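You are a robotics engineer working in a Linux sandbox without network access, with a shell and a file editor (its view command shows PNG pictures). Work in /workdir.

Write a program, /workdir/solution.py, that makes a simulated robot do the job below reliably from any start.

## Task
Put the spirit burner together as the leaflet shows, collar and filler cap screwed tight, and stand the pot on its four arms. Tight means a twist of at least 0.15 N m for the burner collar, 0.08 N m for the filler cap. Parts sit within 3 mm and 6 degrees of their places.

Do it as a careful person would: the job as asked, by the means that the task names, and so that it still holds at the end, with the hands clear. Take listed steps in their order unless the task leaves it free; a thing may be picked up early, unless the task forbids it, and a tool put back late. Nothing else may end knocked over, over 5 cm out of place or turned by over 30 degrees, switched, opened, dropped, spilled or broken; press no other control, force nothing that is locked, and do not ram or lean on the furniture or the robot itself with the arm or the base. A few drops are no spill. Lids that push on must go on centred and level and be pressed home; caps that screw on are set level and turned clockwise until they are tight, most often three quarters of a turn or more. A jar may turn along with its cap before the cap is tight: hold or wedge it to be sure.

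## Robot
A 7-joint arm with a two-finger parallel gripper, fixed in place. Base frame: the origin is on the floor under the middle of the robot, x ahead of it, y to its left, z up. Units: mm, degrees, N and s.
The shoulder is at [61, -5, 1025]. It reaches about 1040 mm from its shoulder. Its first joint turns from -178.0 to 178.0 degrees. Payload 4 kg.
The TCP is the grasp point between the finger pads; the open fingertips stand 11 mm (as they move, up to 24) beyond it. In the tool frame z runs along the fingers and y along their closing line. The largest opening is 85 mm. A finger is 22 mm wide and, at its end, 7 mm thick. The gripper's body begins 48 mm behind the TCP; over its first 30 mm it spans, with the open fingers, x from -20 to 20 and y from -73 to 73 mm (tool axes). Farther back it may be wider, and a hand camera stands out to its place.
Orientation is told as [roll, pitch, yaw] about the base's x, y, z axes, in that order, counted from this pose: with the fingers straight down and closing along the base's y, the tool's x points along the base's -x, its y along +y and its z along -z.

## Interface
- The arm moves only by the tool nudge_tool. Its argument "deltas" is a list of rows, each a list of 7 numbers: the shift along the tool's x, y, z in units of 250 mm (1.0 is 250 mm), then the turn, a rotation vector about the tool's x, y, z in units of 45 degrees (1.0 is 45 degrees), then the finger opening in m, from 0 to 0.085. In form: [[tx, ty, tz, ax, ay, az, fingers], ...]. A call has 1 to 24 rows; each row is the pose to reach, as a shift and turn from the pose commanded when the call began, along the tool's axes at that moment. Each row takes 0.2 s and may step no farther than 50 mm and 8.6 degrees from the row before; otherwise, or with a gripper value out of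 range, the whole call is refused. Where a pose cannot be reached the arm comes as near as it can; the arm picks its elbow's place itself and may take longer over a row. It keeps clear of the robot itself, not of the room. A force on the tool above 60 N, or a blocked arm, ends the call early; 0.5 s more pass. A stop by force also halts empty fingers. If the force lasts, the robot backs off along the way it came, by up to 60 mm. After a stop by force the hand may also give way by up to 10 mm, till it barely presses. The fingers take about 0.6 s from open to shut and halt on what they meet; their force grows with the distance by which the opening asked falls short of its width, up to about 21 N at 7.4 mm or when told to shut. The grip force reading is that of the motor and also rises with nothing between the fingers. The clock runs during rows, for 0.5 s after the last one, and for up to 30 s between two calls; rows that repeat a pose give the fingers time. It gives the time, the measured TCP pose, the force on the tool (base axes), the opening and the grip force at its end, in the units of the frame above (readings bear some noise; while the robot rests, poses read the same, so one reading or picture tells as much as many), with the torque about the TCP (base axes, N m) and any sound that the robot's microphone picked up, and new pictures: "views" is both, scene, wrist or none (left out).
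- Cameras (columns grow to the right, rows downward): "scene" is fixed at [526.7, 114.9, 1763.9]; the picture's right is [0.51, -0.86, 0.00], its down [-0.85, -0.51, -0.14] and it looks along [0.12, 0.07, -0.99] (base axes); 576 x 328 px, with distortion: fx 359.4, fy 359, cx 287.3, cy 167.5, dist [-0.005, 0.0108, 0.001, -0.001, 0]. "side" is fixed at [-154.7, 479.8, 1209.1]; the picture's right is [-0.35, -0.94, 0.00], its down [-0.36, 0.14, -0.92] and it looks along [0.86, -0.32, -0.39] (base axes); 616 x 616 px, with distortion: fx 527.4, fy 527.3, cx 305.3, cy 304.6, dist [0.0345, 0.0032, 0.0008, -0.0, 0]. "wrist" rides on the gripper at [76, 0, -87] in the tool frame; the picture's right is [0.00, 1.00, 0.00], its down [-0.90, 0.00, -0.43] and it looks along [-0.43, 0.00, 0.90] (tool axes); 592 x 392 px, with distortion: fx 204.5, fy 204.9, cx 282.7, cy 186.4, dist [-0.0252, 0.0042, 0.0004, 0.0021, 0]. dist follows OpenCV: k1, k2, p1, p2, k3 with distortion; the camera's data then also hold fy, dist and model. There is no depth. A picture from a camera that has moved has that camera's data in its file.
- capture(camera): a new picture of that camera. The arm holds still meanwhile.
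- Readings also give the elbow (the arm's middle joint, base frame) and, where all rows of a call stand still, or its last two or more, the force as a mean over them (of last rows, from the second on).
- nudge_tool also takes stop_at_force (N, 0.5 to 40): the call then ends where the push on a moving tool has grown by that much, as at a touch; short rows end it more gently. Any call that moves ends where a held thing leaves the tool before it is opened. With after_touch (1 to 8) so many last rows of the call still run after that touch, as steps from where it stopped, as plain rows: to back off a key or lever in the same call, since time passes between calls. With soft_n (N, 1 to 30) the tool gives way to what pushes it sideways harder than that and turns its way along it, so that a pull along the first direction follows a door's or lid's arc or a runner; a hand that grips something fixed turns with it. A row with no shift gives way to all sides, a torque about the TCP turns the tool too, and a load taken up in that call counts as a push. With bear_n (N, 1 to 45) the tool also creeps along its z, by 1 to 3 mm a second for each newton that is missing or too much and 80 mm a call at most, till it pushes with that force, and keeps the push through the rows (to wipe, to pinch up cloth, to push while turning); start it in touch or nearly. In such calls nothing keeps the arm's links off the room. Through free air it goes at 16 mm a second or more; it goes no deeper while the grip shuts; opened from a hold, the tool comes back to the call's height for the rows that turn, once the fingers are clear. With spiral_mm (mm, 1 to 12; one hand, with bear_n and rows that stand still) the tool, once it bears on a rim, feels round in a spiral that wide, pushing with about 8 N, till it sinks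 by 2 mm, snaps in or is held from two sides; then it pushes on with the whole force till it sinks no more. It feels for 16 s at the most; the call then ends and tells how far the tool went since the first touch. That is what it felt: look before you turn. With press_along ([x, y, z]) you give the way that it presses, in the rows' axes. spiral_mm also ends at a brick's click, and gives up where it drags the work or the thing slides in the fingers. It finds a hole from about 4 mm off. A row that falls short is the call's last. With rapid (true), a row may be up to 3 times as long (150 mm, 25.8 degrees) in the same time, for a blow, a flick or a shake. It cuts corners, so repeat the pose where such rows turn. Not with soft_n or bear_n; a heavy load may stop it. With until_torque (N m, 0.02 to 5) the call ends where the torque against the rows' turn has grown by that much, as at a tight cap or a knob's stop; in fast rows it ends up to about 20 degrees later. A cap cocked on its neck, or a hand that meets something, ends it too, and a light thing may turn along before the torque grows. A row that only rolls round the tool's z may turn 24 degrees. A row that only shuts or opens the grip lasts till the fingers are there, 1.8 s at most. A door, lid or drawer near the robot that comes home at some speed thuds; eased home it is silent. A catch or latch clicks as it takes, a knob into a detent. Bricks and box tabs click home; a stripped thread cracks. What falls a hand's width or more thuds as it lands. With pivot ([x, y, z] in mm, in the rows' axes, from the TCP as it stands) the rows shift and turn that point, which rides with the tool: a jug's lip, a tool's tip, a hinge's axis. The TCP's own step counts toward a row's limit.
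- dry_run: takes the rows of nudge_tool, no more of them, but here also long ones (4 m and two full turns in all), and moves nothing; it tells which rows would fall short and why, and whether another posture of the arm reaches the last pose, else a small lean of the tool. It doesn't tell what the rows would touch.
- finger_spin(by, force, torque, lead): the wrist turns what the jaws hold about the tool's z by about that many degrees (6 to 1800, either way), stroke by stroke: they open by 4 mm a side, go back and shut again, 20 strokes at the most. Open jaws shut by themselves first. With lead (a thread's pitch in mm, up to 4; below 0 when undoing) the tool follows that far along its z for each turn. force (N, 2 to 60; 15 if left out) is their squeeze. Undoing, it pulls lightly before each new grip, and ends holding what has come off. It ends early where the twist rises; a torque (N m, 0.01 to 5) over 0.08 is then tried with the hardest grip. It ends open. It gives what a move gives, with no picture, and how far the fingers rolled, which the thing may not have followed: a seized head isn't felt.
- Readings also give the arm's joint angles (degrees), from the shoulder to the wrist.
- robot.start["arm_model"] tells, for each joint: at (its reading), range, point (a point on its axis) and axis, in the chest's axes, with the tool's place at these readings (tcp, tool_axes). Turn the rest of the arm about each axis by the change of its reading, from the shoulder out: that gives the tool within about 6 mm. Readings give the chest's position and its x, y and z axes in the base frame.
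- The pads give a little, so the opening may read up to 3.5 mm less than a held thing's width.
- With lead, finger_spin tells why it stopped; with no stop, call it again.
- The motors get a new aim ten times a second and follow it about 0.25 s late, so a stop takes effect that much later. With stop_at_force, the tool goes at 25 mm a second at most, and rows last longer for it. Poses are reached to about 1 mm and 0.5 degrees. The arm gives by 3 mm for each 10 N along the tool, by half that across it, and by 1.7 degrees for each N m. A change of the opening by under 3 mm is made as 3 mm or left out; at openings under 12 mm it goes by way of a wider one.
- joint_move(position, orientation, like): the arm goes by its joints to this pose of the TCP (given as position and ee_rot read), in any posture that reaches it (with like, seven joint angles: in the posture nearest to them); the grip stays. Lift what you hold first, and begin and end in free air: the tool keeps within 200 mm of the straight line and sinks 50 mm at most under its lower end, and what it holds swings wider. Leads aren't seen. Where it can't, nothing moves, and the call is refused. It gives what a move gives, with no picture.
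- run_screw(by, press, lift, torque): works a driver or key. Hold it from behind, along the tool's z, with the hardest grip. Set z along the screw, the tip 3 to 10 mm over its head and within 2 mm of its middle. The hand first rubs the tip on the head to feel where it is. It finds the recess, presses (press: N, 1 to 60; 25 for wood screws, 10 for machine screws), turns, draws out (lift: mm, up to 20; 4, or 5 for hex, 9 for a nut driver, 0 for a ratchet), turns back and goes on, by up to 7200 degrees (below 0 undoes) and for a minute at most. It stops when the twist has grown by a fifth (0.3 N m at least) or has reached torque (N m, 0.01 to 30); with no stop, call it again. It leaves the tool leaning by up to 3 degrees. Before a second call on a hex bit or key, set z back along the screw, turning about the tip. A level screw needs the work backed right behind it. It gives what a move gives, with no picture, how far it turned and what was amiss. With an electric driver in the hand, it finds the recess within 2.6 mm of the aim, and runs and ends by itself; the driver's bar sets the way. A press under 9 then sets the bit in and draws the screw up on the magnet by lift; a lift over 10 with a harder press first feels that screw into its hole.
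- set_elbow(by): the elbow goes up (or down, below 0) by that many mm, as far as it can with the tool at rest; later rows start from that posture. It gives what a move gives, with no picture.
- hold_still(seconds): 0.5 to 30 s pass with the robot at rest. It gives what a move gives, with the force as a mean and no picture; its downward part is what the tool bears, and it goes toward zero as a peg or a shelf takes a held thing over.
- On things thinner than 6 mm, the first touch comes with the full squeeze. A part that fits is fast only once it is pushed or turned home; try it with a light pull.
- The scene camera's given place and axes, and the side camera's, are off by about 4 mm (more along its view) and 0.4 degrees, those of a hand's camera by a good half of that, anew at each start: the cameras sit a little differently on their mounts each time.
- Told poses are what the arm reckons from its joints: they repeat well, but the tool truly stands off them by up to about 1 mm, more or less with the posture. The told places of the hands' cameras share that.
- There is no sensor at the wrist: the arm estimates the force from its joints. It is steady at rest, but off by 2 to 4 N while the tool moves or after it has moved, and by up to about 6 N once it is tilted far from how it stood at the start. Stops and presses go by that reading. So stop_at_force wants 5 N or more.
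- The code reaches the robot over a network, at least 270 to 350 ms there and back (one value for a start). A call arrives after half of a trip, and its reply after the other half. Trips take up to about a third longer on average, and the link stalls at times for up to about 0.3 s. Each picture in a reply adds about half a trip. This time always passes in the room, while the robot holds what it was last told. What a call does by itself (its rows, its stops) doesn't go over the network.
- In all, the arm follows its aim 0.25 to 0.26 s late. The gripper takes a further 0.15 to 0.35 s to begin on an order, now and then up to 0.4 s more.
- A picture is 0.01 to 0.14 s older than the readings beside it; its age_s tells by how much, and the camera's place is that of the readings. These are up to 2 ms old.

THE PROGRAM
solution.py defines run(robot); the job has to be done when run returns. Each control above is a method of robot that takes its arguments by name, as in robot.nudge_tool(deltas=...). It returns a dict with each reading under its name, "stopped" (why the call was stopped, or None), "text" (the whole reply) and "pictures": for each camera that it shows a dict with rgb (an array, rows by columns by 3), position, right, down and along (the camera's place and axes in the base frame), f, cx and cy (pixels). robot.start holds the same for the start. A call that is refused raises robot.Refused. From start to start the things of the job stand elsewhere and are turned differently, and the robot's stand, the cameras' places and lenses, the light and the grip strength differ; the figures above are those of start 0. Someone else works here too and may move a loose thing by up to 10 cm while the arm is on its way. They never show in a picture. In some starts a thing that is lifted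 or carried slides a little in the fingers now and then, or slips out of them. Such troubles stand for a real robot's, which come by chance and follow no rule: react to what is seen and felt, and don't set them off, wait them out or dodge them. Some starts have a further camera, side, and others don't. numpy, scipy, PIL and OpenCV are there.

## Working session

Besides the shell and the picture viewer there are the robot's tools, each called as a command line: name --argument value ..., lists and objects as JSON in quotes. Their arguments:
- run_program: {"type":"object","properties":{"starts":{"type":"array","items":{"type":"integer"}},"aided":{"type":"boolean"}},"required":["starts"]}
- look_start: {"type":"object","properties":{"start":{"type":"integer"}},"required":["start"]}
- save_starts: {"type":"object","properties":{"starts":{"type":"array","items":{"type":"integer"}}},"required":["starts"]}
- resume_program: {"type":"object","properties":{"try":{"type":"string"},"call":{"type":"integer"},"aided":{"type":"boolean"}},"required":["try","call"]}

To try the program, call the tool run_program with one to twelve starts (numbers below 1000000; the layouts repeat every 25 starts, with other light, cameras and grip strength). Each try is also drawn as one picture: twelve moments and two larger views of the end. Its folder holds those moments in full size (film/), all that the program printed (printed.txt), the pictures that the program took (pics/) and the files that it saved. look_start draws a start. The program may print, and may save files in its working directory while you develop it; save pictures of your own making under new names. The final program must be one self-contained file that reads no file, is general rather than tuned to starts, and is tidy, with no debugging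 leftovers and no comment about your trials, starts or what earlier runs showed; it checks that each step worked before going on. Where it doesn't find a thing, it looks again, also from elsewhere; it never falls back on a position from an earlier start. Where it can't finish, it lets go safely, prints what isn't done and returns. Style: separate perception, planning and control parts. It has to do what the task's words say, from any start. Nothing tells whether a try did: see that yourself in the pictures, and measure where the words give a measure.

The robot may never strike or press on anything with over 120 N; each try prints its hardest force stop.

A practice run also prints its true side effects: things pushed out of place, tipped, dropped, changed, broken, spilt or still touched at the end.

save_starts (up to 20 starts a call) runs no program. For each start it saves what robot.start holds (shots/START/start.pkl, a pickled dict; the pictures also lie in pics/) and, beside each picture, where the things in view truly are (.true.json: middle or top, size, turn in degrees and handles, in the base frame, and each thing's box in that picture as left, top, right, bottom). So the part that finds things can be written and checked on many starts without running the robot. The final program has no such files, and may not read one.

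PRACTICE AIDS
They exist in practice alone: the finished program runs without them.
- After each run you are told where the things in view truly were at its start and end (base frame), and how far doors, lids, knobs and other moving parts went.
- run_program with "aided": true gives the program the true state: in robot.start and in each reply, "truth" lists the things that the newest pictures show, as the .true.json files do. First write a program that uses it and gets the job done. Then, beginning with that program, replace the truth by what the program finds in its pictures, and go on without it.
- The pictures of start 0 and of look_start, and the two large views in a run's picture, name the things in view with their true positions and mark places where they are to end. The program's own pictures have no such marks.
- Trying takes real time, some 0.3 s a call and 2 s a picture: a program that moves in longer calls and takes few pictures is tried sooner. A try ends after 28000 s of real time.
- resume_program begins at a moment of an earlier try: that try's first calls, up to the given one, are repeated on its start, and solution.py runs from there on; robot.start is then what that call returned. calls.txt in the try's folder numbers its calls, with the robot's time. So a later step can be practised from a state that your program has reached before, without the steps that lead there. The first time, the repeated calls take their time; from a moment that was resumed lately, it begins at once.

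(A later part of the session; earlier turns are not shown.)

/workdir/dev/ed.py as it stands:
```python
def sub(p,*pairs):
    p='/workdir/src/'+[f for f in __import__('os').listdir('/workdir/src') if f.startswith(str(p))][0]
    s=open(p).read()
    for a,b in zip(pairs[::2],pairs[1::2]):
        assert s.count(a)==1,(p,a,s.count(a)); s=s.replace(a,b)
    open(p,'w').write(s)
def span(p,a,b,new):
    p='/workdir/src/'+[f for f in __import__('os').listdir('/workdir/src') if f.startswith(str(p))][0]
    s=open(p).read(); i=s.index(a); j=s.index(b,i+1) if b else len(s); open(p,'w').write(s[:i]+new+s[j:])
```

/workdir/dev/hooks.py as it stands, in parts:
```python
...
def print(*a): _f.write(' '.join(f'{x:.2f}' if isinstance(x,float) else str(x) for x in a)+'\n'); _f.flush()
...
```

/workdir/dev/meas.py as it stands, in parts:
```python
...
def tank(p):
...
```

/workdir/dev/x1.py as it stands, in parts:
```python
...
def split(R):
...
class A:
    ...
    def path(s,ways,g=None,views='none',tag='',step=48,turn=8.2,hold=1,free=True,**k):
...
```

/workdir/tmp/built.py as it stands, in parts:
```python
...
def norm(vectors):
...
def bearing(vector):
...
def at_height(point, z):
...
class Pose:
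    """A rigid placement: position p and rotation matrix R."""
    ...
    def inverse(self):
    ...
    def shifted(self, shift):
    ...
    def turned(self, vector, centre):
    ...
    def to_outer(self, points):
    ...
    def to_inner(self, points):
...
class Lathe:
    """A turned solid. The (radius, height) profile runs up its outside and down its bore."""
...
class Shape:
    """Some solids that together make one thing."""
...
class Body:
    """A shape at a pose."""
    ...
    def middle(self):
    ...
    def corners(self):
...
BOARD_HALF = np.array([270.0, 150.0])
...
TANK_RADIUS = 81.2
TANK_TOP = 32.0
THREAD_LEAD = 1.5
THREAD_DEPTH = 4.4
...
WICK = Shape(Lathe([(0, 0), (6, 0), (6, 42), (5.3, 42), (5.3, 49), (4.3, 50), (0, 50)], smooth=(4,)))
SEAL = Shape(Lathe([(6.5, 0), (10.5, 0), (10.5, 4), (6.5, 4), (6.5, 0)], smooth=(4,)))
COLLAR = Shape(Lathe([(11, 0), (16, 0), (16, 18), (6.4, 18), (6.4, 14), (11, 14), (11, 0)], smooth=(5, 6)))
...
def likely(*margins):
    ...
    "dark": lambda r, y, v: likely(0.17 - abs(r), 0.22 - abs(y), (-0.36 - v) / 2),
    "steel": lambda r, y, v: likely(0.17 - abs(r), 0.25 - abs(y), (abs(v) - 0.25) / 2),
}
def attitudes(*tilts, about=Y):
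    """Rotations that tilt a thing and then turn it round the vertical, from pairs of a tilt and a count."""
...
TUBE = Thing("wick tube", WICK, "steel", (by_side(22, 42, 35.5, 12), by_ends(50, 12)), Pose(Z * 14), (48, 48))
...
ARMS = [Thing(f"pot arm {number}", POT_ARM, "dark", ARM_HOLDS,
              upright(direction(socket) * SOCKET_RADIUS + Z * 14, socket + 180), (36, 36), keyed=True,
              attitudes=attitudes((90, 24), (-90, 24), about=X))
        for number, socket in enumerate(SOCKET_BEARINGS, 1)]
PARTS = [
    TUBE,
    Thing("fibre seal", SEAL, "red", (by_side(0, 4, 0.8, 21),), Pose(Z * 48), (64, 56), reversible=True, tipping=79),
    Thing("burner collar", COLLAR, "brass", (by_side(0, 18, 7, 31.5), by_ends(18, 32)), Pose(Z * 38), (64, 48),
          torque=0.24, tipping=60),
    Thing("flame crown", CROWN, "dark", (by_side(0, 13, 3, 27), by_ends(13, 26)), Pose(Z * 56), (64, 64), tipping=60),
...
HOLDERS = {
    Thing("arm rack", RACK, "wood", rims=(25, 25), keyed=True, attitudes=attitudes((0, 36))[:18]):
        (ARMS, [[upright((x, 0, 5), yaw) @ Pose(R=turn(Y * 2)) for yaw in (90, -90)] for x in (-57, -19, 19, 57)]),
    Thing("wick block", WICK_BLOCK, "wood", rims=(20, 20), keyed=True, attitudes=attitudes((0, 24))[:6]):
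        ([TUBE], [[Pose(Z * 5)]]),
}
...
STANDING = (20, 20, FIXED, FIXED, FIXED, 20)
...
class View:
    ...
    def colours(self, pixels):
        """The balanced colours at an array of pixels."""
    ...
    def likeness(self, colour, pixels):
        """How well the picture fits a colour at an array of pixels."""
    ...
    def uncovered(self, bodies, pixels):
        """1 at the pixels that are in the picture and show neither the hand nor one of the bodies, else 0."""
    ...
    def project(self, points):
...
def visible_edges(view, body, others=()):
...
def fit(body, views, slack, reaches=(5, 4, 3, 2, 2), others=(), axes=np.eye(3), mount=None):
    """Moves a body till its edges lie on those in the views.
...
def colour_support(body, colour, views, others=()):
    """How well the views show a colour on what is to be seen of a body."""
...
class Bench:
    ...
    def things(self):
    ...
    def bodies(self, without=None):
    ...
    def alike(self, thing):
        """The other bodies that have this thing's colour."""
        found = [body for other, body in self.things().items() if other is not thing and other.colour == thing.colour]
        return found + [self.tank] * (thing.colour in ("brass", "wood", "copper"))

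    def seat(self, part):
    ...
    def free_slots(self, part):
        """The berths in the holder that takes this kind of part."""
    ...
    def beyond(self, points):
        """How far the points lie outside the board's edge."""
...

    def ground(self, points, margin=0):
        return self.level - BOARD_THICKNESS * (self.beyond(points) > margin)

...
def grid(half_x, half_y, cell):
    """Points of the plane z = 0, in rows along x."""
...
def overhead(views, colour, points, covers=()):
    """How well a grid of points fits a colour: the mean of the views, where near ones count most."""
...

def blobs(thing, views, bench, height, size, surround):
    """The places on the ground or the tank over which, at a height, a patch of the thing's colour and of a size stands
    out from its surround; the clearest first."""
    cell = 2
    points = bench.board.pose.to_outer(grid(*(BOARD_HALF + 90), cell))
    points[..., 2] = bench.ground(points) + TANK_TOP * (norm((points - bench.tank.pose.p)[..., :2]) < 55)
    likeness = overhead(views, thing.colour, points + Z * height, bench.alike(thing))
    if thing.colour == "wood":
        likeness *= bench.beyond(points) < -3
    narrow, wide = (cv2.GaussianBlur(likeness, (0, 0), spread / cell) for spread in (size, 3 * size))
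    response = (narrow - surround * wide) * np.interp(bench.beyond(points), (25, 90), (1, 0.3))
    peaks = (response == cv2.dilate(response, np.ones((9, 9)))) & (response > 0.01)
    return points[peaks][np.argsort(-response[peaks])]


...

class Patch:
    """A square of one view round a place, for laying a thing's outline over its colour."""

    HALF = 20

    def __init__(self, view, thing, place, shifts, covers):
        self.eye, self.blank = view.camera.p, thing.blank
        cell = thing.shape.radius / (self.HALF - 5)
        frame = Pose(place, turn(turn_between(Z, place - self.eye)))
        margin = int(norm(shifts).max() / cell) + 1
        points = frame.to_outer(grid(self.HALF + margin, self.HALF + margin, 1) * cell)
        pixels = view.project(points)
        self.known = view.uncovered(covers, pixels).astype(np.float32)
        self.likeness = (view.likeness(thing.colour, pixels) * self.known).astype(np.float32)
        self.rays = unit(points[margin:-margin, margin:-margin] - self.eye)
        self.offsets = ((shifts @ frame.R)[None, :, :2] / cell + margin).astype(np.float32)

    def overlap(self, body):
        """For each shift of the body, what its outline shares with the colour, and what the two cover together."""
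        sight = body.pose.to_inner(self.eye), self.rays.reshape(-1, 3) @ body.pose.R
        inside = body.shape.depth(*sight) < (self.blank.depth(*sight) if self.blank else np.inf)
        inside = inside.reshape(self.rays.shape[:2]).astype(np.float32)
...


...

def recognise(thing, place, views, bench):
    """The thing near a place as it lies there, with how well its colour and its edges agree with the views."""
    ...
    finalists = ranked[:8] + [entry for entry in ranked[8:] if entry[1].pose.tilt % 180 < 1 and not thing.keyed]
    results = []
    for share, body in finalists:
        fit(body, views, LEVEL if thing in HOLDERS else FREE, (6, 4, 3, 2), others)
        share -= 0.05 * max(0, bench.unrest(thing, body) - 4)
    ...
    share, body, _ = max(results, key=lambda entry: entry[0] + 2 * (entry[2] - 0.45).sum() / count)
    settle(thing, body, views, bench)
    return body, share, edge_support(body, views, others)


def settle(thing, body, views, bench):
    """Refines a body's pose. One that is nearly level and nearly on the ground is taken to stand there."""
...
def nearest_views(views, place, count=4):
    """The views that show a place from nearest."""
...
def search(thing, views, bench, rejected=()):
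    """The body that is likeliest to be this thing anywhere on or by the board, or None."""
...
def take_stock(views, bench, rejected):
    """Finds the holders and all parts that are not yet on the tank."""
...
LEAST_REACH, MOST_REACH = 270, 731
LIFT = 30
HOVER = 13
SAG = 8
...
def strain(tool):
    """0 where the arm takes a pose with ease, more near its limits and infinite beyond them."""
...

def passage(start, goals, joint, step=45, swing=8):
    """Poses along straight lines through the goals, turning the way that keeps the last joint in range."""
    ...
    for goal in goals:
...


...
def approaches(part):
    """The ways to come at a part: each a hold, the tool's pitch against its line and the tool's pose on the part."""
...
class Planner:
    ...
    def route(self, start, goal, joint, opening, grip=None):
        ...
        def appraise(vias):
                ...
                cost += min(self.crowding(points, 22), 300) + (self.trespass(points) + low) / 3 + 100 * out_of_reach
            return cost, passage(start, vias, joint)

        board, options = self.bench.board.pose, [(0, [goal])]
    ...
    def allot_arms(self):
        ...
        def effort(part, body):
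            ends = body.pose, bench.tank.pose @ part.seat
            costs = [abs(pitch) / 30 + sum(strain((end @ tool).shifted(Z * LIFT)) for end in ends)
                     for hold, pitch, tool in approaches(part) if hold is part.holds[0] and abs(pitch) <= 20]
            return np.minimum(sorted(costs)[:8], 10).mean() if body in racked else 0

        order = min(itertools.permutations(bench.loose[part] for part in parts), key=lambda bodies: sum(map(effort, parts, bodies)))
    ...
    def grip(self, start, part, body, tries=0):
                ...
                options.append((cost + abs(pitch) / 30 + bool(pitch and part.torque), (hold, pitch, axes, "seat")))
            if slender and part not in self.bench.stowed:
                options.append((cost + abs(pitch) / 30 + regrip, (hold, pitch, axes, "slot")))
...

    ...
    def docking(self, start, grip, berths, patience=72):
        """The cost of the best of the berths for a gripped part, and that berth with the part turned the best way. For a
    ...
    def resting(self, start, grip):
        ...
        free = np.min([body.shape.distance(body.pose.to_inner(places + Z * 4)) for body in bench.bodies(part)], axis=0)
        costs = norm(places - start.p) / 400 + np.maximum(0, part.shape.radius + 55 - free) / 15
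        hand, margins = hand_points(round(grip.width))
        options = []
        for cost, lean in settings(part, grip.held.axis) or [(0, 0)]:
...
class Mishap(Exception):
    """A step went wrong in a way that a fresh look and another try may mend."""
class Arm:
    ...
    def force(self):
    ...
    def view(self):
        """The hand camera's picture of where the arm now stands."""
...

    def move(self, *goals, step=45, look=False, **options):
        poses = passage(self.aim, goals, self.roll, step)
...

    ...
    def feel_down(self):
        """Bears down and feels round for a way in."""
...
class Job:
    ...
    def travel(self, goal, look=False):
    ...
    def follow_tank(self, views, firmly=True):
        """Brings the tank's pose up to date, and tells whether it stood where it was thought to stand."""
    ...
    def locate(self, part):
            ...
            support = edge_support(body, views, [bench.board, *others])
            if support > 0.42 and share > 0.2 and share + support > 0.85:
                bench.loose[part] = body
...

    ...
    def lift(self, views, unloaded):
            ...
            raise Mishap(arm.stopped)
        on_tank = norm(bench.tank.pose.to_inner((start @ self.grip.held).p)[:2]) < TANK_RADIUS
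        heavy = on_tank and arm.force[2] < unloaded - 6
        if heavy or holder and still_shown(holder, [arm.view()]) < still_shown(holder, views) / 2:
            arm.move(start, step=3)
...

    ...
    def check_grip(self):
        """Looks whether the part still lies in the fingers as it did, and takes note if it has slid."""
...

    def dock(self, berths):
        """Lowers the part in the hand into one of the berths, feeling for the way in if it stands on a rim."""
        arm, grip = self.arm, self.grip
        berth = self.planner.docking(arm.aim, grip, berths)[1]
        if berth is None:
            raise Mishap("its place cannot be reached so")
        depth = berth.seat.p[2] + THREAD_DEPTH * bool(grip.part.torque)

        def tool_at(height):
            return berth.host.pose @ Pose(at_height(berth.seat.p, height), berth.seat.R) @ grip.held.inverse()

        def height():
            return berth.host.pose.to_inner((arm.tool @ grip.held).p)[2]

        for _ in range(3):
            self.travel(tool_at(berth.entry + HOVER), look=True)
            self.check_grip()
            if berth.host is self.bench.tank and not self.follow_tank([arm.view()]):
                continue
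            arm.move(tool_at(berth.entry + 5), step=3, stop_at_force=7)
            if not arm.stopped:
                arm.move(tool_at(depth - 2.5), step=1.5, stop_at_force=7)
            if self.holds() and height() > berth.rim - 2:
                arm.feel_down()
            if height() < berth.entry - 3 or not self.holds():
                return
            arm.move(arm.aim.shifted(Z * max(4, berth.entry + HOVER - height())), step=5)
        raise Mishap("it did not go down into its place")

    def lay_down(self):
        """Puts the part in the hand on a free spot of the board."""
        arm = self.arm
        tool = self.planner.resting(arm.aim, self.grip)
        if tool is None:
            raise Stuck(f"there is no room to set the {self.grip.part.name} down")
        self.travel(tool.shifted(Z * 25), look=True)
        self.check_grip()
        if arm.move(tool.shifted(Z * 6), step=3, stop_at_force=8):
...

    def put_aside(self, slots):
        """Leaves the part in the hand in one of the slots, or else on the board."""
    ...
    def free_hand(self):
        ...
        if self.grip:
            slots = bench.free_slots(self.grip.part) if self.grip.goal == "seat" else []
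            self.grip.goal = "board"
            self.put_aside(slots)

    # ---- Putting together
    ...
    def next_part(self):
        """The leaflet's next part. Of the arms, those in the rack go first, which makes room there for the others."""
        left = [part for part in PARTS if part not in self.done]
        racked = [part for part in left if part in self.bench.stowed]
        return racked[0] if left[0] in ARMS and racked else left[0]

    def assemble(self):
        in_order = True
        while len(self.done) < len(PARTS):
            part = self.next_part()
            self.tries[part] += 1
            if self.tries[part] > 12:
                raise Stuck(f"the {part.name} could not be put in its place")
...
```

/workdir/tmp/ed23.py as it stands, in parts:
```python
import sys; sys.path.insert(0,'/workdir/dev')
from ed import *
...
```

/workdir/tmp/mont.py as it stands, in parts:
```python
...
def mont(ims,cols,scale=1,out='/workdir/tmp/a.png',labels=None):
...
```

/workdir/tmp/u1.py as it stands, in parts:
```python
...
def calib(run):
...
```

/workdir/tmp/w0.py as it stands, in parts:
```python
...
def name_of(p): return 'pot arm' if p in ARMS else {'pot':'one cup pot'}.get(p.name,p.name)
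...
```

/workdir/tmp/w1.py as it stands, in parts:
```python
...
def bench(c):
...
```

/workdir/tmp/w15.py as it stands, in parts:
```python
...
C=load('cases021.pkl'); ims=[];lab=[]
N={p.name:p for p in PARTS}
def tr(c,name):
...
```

View /workdir/tmp/a.png

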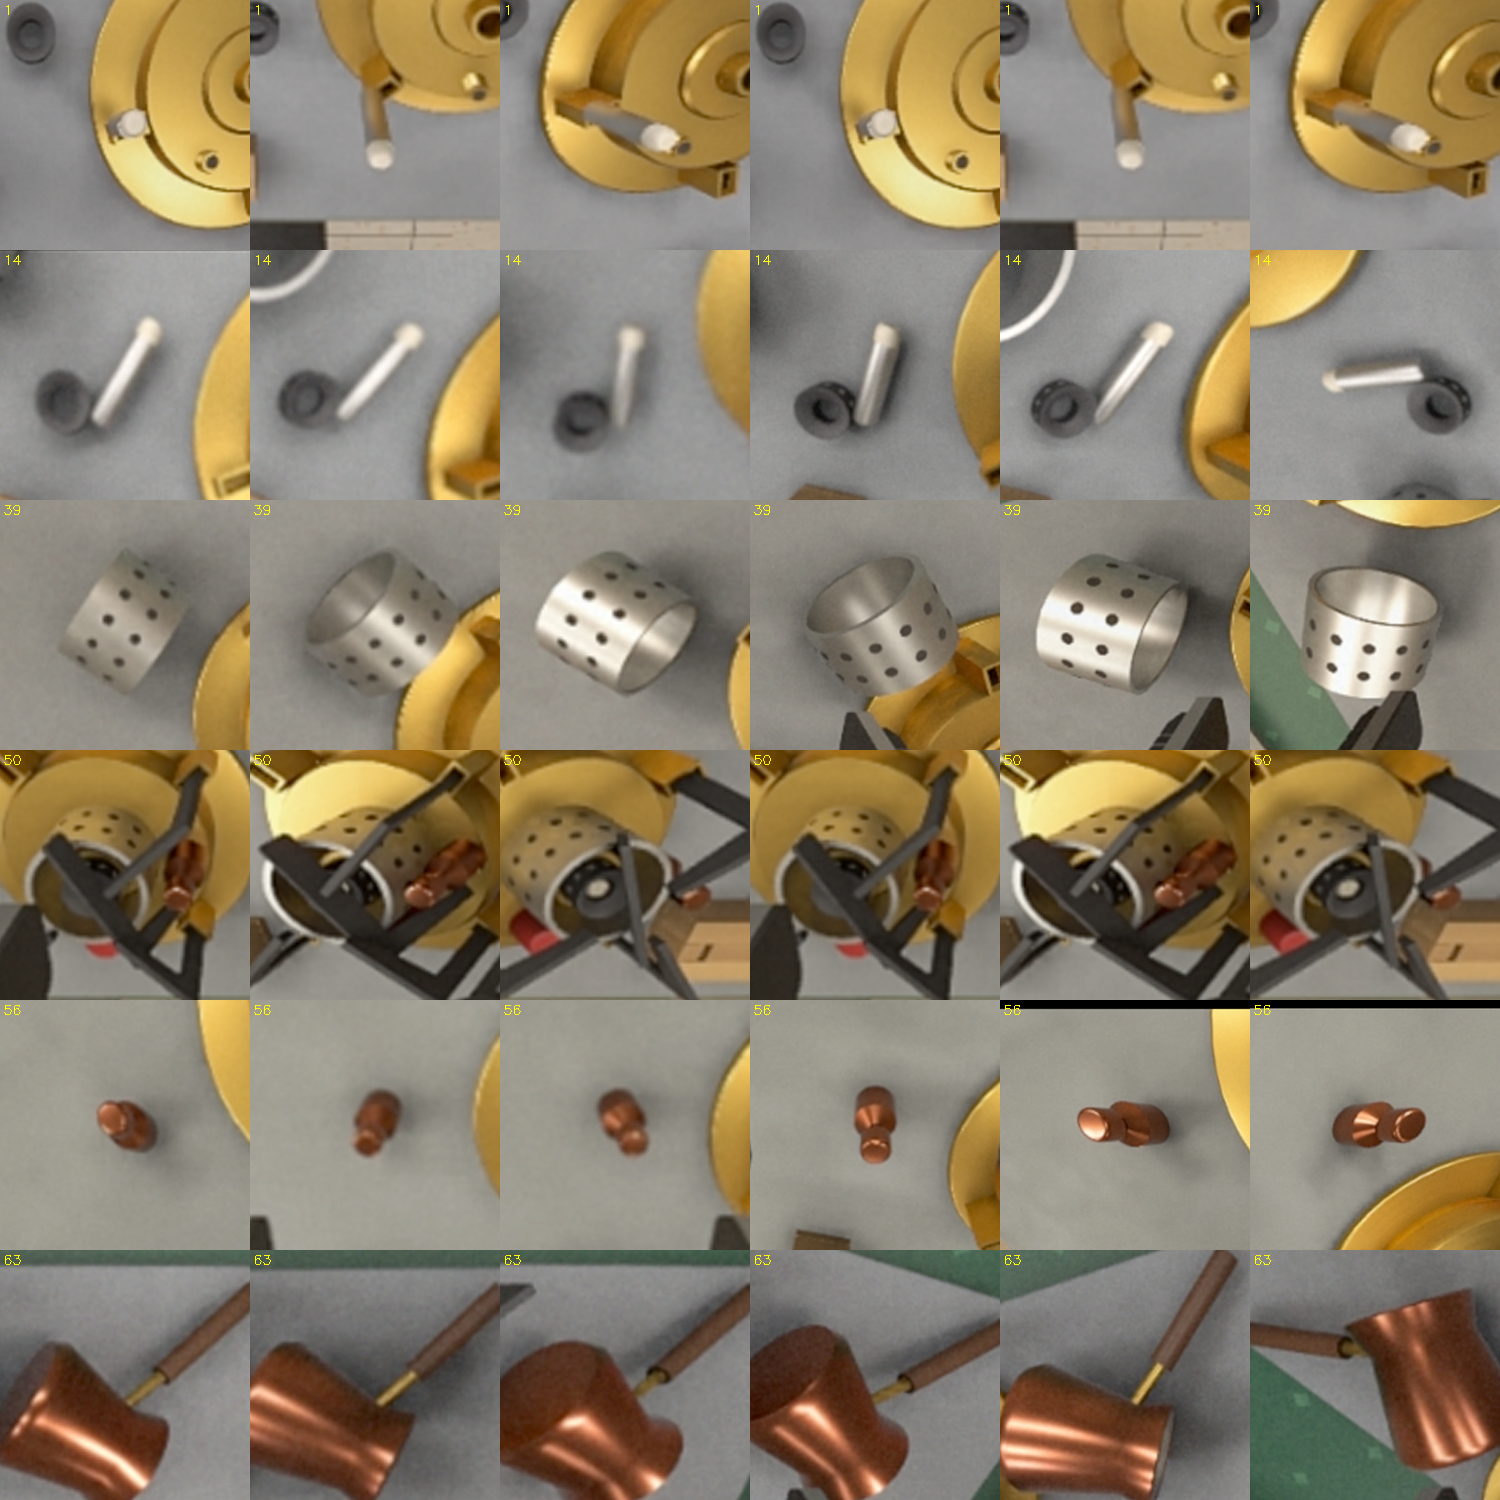

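```bash
cd /workdir && cat runs/0{18,19,20,21}_*/log.txt | grep FOUND | python3 -c "
import sys,re,collections,numpy as np
np.set_printoptions(precision=2)
D=collections.defaultdict(list)
for l in sys.stdin:
    m=re.match(r'\s*FOUND (.*?) (err|at)',l); sh,su=map(float,l.split()[-2:]); D[re.sub(r' \d','',m[1]),'!!!' in l].append((su,sh))
for k in sorted(D):
    r=sorted(D[k]); print(k,len(r),r[-6:] if k[1] else r[:5])
"; cat > tmp/w16.py <<'E'
from w1 import *
vs,b,m=calib('021_start172')
v=vs[194]; sv=[x for x in vs[:194] if x.tag=='survey'][-8:]
rack,blk=HOLDERS
r=search(rack,sv,b); k=search(blk,sv,b)
ims=[]
def top(v,body,h,hx,hy,k=8):
    pts=body.pose.to_outer(grid(hx,hy,1/k)+Z*h); return cv2.remap(np.ascontiguousarray(v.rgb[...,::-1]),v.project(pts).astype(np.float32),None,cv2.INTER_CUBIC)
fit(r,[vs[194],vs[177],vs[156]],STANDING)
a=top(vs[194],r,25,80,26); print(a.shape)
for x in (-57,-19,19,57):
    cv2.rectangle(a,(int((80+x-2.5)*8),int((26-6.5)*8)),(int((80+x+2.5)*8),int((26+6.5)*8)),(255,0,0),1)
cv2.rectangle(a,(8*8,4*8),(152*8,48*8),(255,0,0),1)
cv2.imwrite('a.png',a)
E
cd tmp; python3 w16.py
```

```text
('burner collar', False) 89 [(0.64, 0.86), (0.64, 0.88), (0.65, 0.86), (0.66, 0.88), (0.67, 0.91)]
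('burner collar', True) 2 [(0.25, 0.26), (0.36, 0.55)]
('copper snuffer', False) 90 [(0.46, 0.72), (0.48, 0.7), (0.52, 0.77), (0.52, 0.8), (0.59, 0.73)]
('copper snuffer', True) 3 [(0.08, -0.31), (0.32, 0.21), (0.45, 0.17)]
('fibre seal', False) 67 [(0.75, 0.74), (0.75, 0.77), (0.78, 0.73), (0.78, 0.73), (0.78, 0.73)]
('fibre seal', True) 3 [(0.56, 0.33), (0.64, 0.09), (0.68, 0.58)]
('filler cap', False) 85 [(0.52, 0.55), (0.7, 0.91), (0.71, 0.88), (0.73, 0.81), (0.73, 0.87)]
('filler cap', True) 6 [(0.03, 0.05), (0.18, 0.53), (0.24, 0.5), (0.24, 0.5), (0.32, 0.53), (0.79, 0.85)]
('flame crown', False) 59 [(0.51, 0.7), (0.54, 0.68), (0.55, 0.82), (0.59, 0.68), (0.61, 0.73)]
('flame crown', True) 5 [(0.17, 0.4), (0.28, 0.41), (0.32, 0.4), (0.35, 0.16), (0.51, 0.52)]
('pot', False) 34 [(0.66, 0.34), (0.66, 0.5), (0.66, 0.62), (0.67, 0.35), (0.67, 0.44)]
('pot', True) 1 [(0.52, 0.77)]
('pot arm', False) 221 [(0.26, 1.0), (0.4, 1.0), (0.43, 1.0), (0.43, 1.0), (0.44, 1.0)]
('pot arm', True) 118 [(0.46, 0.12), (0.46, 0.36), (0.46, 0.37), (0.48, 0.33), (0.48, 0.51), (0.95, 0.07)]
('wick tube', False) 50 [(0.68, 1.0), (0.69, 1.0), (0.7, 1.0), (0.7, 1.0), (0.71, 1.0)]
('wick tube', True) 58 [(0.54, 0.36), (0.56, 0.34), (0.58, 0.35), (0.64, 0.48), (0.65, 0.45), (0.66, 0.55)]
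('wind guard', False) 51 [(0.29, 0.47), (0.68, 0.69), (0.7, 0.7), (0.71, 0.63), (0.71, 0.64)]
('wind guard', True) 9 [(0.19, 0.41), (0.23, 0.28), (0.26, 0.2), (0.28, 0.26), (0.28, 0.39), (0.31, 0.3)]
(417, 1281, 3)
```

View /workdir/tmp/a.png

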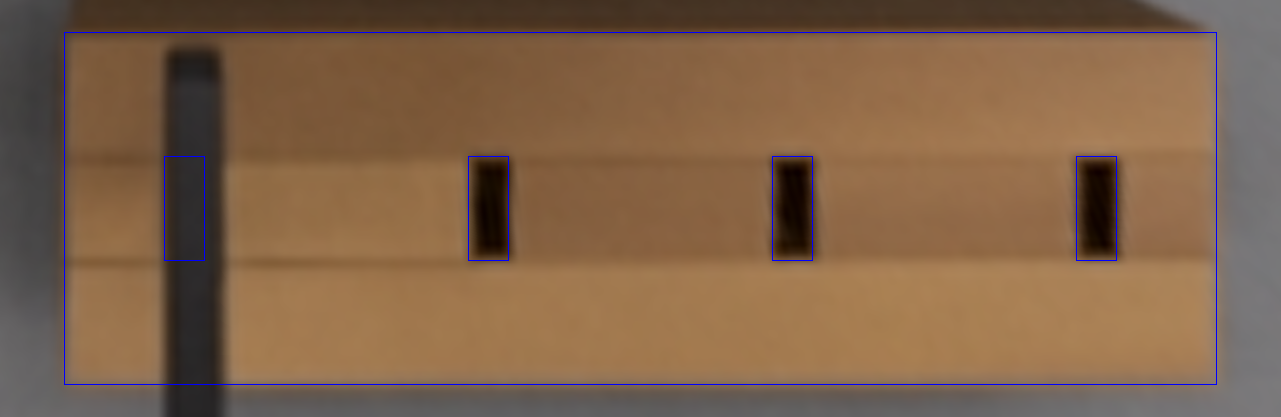

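```bash
cd /workdir/tmp && cat > w17.py <<'E'
from w15 import *
ims=[]
for i in (57,47,23,10,41,61):
    c=C[i]; b=bench(c)
    for v in nearest_views(c['survey'],b.tank.middle,2):
        px=v.project(b.tank.middle)+grid(90,90,.72)[...,:2]
        im=cv2.remap(np.ascontiguousarray(v.rgb[...,::-1]),px.astype(np.float32),None,cv2.INTER_CUBIC)
        l=v.likeness('copper',px); ims+=[im[:250,:250],cv2.cvtColor((l*255).astype(np.uint8),cv2.COLOR_GRAY2BGR)[:250,:250]]
mont(ims,6)
E
python3 w17.py
```

```text
(no output)
```

View /workdir/tmp/a.png

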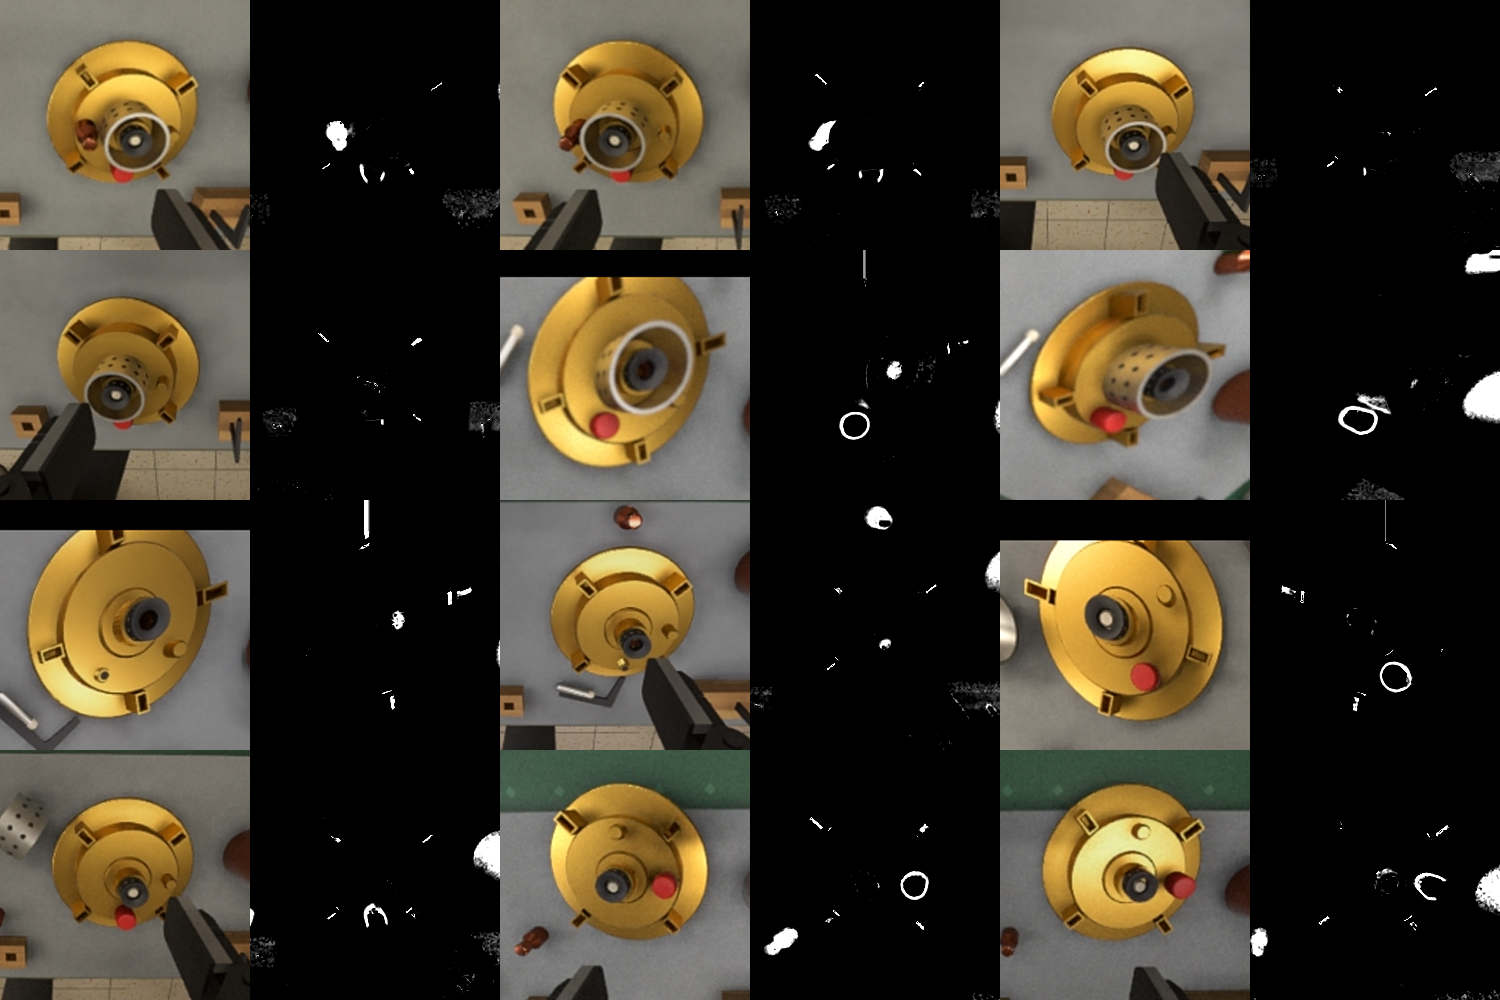

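```bash
cd /workdir/tmp && cat > ed24.py <<'E'
import sys; sys.path.insert(0,'/workdir/dev')
from ed import *
sub(2,'TANK_TOP = 32.0\n','TANK_TOP = 34.0\n',
'''    "steel": lambda''','''    "white": lambda r, y, v: likely(0.2 - abs(r), 0.35 - abs(y), (v - 0.25) / 2),
    "steel": lambda''',
'''SEAL = Shape(''','''WICK_END = Shape(Lathe([(0, 42), (5.3, 42), (5.3, 50), (0, 50)]))
SEAL = Shape(''')
sub(4,'''        found = [body for other, body in self.things().items() if other is not thing and other.colour == thing.colour]
        return found + [self.tank] * (thing.colour in ("brass", "wood", "copper"))
''','''        colours = ("steel", "dark") if thing.colour == "steel" else (thing.colour,)
        found = [body for other, body in self.things().items() if other is not thing and other.colour in colours]
        return found + [self.tank] * (thing.colour in ("brass", "wood"))
''')
span(4,'def blobs(','class Patch','''def blobs(thing, views, bench, floor, height, size, surround):
    """The points of a floor over which, at a height, a patch of the thing's colour and of a size stands out from its
    surround; the clearest first."""
    cell = norm(floor[0, 1, :2] - floor[0, 0, :2])
    likeness = overhead(views, thing.colour, floor + Z * height, bench.alike(thing))
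    if thing.colour == "wood":
        likeness *= bench.beyond(floor) < -3
    narrow, wide = (cv2.GaussianBlur(likeness, (0, 0), spread / cell) for spread in (size, 3 * size))
    response = (narrow - surround * wide) * np.interp(bench.beyond(floor), (25, 90), (1, 0.3))
    peaks = (response == cv2.dilate(response, np.ones((9, 9)))) & (response > 0.01)
    return floor[peaks][np.argsort(-response[peaks])]


def spots(thing, views, bench):
    """The places where a thing may be, on the ground or on the burner, the likeliest first."""
    height, size = min(thing.shape.middle[2], 20), 0.45 * min(thing.shape.radius, 65)
    ground = bench.board.pose.to_outer(grid(*(BOARD_HALF + 90), 2))
    ground[..., 2] = bench.ground(ground)
    top = bench.tank.pose.to_outer(grid(120, 120, 2) + Z * TANK_TOP)
    # Of a standing tube it is the wick that stands out.
    sieves = [(height, size, 2), (48, 4, 1.5) if thing is TUBE else (height, size, 1)]
    ranked = [entry for sieve in sieves for entry in enumerate(blobs(thing, views, bench, ground, *sieve)[:5])]
    for floor in (top, top + Z * 20):
        raised = [place for place in blobs(thing, views, bench, floor, *sieves[1]) if bench.over_tank(place)]
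        ranked += enumerate(raised[:1], 1)
    places = []
    for _, place in sorted(ranked, key=lambda entry: entry[0]):
        if all(norm(place - other) > 8 for other in places):
            places.append(place)
    return [place + Z * height for place in places[:9]]


''')
sub(4,'''    def ground(self, points''','''    def over_tank(self, point):
        return norm(self.tank.pose.to_inner(point)[:2]) < TANK_RADIUS

    def ground(self, points''',
'''def recognise(''','''def traces(thing, place, views, bench):
    """The thing lying on the ground in all directions, each shifted to where the views show most of its edges; best
    first. This serves for bare steel, which mirrors the board."""
    shifts = grid(36, 36, 2.4).reshape(-1, 3)

    def steps(view, body):
        edges = visible_edges(view, body)
        pixels = edges.pixels[::4] + (view.project(body.middle + shifts) - view.project(body.middle))[:, None]
        across, lengthwise = (norm(view.colours(pixels + way) - view.colours(pixels - way))
                              for way in (1.3 * edges.normals[::4], edges.normals[::4, ::-1] * (-1.3, 1.3)))
        return np.clip((across - lengthwise) / 25, -0.3, 1) * view.uncovered(bench.bodies(thing), pixels)

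    found = []
    for attitude in attitudes((90, 36))[:18]:
        body = Body(thing.shape, Pose(place - attitude @ thing.shape.heart, attitude))
        body.pose = body.pose.shifted(Z * (bench.ground(place) - body.corners[:, 2].min()))
        scores = np.hstack([steps(view, body) for view in views]).mean(1)
        found.append((scores.max(), Body(thing.shape, body.pose.shifted(shifts[scores.argmax()]))))
    return [body for _, body in sorted(found, key=lambda entry: -entry[0])]


def wick_up(body, views):
    """The tube's body, turned end for end if the views show the wick at its other end."""
    poses = body.pose, body.pose.turned(body.pose.R[:, 0] * 180, body.middle)
    return Body(body.shape, max(poses, key=lambda pose: colour_support(Body(WICK_END, pose), "white", views)))


def recognise(''','''    results = []
    for share, body in finalists:
''','''    if thing.colour == "steel":
        finalists += [(0.9 * ranked[0][0], body) for body in traces(thing, place, views, bench)[:3]]
    results = []
    for share, body in finalists:
''','''    settle(thing, body, views, bench)
    return body''','''    if thing is TUBE:
        body = wick_up(body, views)
    settle(thing, body, views, bench)
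    return body''')
sub(5,'''            return cost, passage(start, vias, joint)
''','''            return cost, passage(start, vias, joint, CARRY_STEP if grip else STEP)
''','''def passage(start, goals, joint, step=45, swing=8):''','''def passage(start, goals, joint, step=STEP, swing=8):''',
'''LIFT = 30
''','''STEP, CARRY_STEP = 45, 18
LIFT = 30
''','''            if slender and part not in self.bench.stowed:''','''            if slender and part in ARMS and part not in self.bench.stowed:''',
'''            ends = body.pose, bench.tank.pose @ part.seat
            costs = [abs(pitch) / 30 + sum(strain((end @ tool).shifted(Z * LIFT)) for end in ends)
                     for hold, pitch, tool in approaches(part) if hold is part.holds[0] and abs(pitch) <= 20]
            return np.minimum(sorted(costs)[:8], 10).mean() if body in racked else 0
''','''            ends = [bench.tank.pose @ part.seat] + [body.pose] * (body in racked)
            holds, steepest, count = (part.holds[:1], 20, 8) if body in racked else (part.holds[:2], 45, 1)
            costs = [abs(pitch) / 30 + sum(strain((end @ tool).shifted(Z * LIFT)) for end in ends)
                     for hold, pitch, tool in approaches(part)
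                     if hold in holds and abs(pitch) <= steepest and (body.pose @ tool).tilt > 130]
            return np.minimum(sorted(costs + [10])[:count], 10).mean()
''','''np.maximum(0, part.shape.radius + 55 - free) / 15
''','''np.maximum(0, part.shape.radius + 55 - free) / 15
        costs += np.maximum(0, bench.beyond(places) + 90) / 50
''')
sub(7,'def move(self, *goals, step=45,','def move(self, *goals, step=STEP,')
span(8,'    def dock(self','    def lay_down(','''    def dock(self, berths):
        """Lowers the part in the hand into one of the berths, feeling for the way in if it stands on a rim."""
        arm, grip = self.arm, self.grip
        berth = self.planner.docking(arm.aim, grip, berths)[1]
        if berth is None:
            raise Mishap("its place cannot be reached so")
        depth, on_tank = berth.seat.p[2] + THREAD_DEPTH * bool(grip.part.torque), berth.host is self.bench.tank

        def tool_at(level):
            place = at_height(berth.seat.to_outer(Y * aside), level)
            return berth.host.pose @ Pose(place, berth.seat.R) @ grip.held.inverse()

        def height():
            return berth.host.pose.to_inner((arm.tool @ grip.held).p)[2]

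        TAG[0] = 'dock ' + grip.part.name  # dev
        # The rack's slots are narrow and the rack is light: there it tries a little to the side instead of pressing.
        for aside in (0, 0, 0) if on_tank else (0, 0.9, -0.9, 0.4, -0.4):
            self.travel(tool_at(berth.entry + HOVER), look=True)
            self.check_grip()
            if not on_tank:
                fit(berth.host, [arm.view()], STANDING, others=[Body(grip.part.shape, arm.tool @ grip.held)])
            elif not self.follow_tank([arm.view()]):
                continue
            arm.move(tool_at(berth.entry + 5), step=3, stop_at_force=7)
            if not arm.stopped:
                arm.move(tool_at(depth - 2.5), step=1.5, stop_at_force=7)
            print('   down', berth.host.pose.to_inner((arm.tool @ grip.held).p) - at_height(berth.seat.p, depth))  # dev
            if on_tank and self.holds() and height() > berth.rim - 2:
                arm.feel_down()
                print('   SPIRAL', berth.host.pose.to_inner((arm.tool @ grip.held).p) - at_height(berth.seat.p, depth))  # dev
            if height() < berth.entry - (3 if on_tank else 12) or not self.holds():
                return
            arm.move(arm.aim.shifted(Z * max(4, berth.entry + HOVER - height())), step=5)
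        raise Mishap("it did not go down into its place")

''')
sub(8,'''            slots = bench.free_slots(self.grip.part) if self.grip.goal == "seat" else []
            self.grip.goal = "board"
            self.put_aside(slots)
''','''            self.put_aside([])
''','''share + support > 0.85''','''share + support > 0.95''',
'''        on_tank = norm(bench.tank.pose.to_inner((start @ self.grip.held).p)[:2]) < TANK_RADIUS
        heavy = on_tank and arm.force[2] < unloaded - 6
''','''        heavy = bench.over_tank((start @ self.grip.held).p) and arm.force[2] < unloaded - 6
''','''        """The leaflet's next part. Of the arms, those in the rack go first, which makes room there for the others."""
        left = [part for part in PARTS if part not in self.done]
        racked = [part for part in left if part in self.bench.stowed]
        return racked[0] if left[0] in ARMS and racked else left[0]
''','''        """The leaflet's next part. An arm that lies about goes before those in the rack, unless it proves hard."""
        left = [part for part in PARTS if part not in self.done]
        if left[0] not in ARMS:
            return left[0]
        return min((part for part in left if part in ARMS),
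                   key=lambda part: 4.5 if part in self.bench.stowed else self.tries[part])
''','''        in_order = True
        while len(self.done) < len(PARTS):
            part = self.next_part()
''','''        in_order = True
        while len(self.done) < len(PARTS):
            if in_order:
                part = self.next_part()
''')
E
python3 ed24.py; cat > w18.py <<'E'
from w15 import *
import warnings,collections; warnings.simplefilter('ignore')
L=[(1,'wick tube'),(2,'wick tube'),(3,'wick tube'),(7,'wick tube'),(14,'wick tube'),(15,'wick tube'),(16,'wick tube'),(21,'wick tube'),(36,'wind guard'),(37,'wind guard'),(38,'wind guard'),(39,'wind guard'),(49,'pot arm 2'),(50,'pot arm 2'),(57,'copper snuffer'),(63,'pot')]
for i,name in L[int(sys.argv[1])::2]:
    c=C[i]; t=tr(c,name); tc=np.array(t['centre'],float); b=bench(c); p=N[name]; t0=time.time()
    take_stock(c['survey'],b,collections.defaultdict(list))
    cands=[q for q in b.loose if name_of(q)==name_of(p)]; s='MISSING'
    if cands:
        q=min(cands,key=lambda q:norm(b.loose[q].middle-tc)); e=norm(b.loose[q].middle-tc); s=f'e{e:.0f} t{b.loose[q].pose.tilt:.0f}/{t["tilt"]} yaw {bearing(b.loose[q].pose.axis):.0f}'
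        if e<40 and c['close'] and nearest_views(c['close'],tc):
            body,share,sup=recognise(q,b.loose[q].pose.to_outer(q.shape.heart),c['close'],b)
            s+=f" close e{norm(body.middle-tc):.0f} t{body.pose.tilt:.0f} yaw {bearing(body.pose.axis):.0f} {share:.2f} {sup:.2f}"
    print(i,name,s,round(time.time()-t0),flush=True)
E
export OMP_NUM_THREADS=1; python3 w18.py 0 > o0.txt 2>&1 & python3 w18.py 1 > o1.txt 2>&1; wait; sort -n o0.txt o1.txt
```

```text
                                                         ~~~~~~^^^^^^^^^^^^^^^^^^^^^^^^^^^^
                               ~~~~~~~~~~~~^^^^^^^^^^^^^^
                        ~~~~~^^^^^^^^^^^^
                   ~~~~~~~~~^^^^^^^^^^^^^^^^^^^^^^^^^^^^^^^^^^^^^^^^^^^^^^^^^^^^^^^^
    ^^^^^^^^^^^^^^^^^^
    across, lengthwise = (norm(view.colours(pixels + way) - view.colours(pixels - way))
    across, lengthwise = (norm(view.colours(pixels + way) - view.colours(pixels - way))
    body,share,sup=recognise(q,b.loose[q].pose.to_outer(q.shape.heart),c['close'],b)
    finalists += [(0.9 * ranked[0][0], body) for body in traces(thing, place, views, bench)[:3]]
    found = cv2.remap(self.raw, grid, None, cv2.INTER_CUBIC, borderMode=cv2.BORDER_REPLICATE)
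    scores = np.hstack([steps(view, body) for view in views]).mean(1)
  File "/workdir/tmp/built.py", line 501, in colours
  File "/workdir/tmp/built.py", line 917, in <genexpr>
  File "/workdir/tmp/built.py", line 917, in steps
  File "/workdir/tmp/built.py", line 925, in traces
  File "/workdir/tmp/built.py", line 942, in recognise
  File "/workdir/tmp/w18.py", line 11, in <module>
Traceback (most recent call last):
cv2.error: OpenCV(4.12.0) /io/opencv/modules/imgproc/src/imgwarp.cpp:1703: error: (-215:Assertion failed) !_map1.empty() in function 'remap'
1 wick tube e1 t2/0 yaw 75 close e1 t1 yaw 129 0.19 0.81 32
2 wick tube e0 t0/0 yaw 65 close e6 t0 yaw 3 0.13 0.91 30
3 wick tube e0 t1/0 yaw 75 21
7 wick tube e1 t3/0 yaw 57 close e17 t2 yaw 171 0.24 0.39 93
14 wick tube e348 t87/90 yaw -44 35
15 wick tube e9 t90/90 yaw 35 close e6 t92 yaw 39 0.45 0.52 37
16 wick tube e2 t91/90 yaw 37 close e3 t86 yaw -157 0.45 0.53 39
21 wick tube e9 t90/90 yaw 35 close e1 t88 yaw 38 0.41 0.45 38
36 wind guard e1 t89/90 yaw 98 23
38 wind guard e1 t90/90 yaw 98 34
49 pot arm 2 e1 t90/90 yaw -107 close e0 t90 yaw -107 0.42 0.63 104
57 copper snuffer e1 t1/0 yaw 35 close e0 t0 yaw -128 0.79 0.72 23
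```

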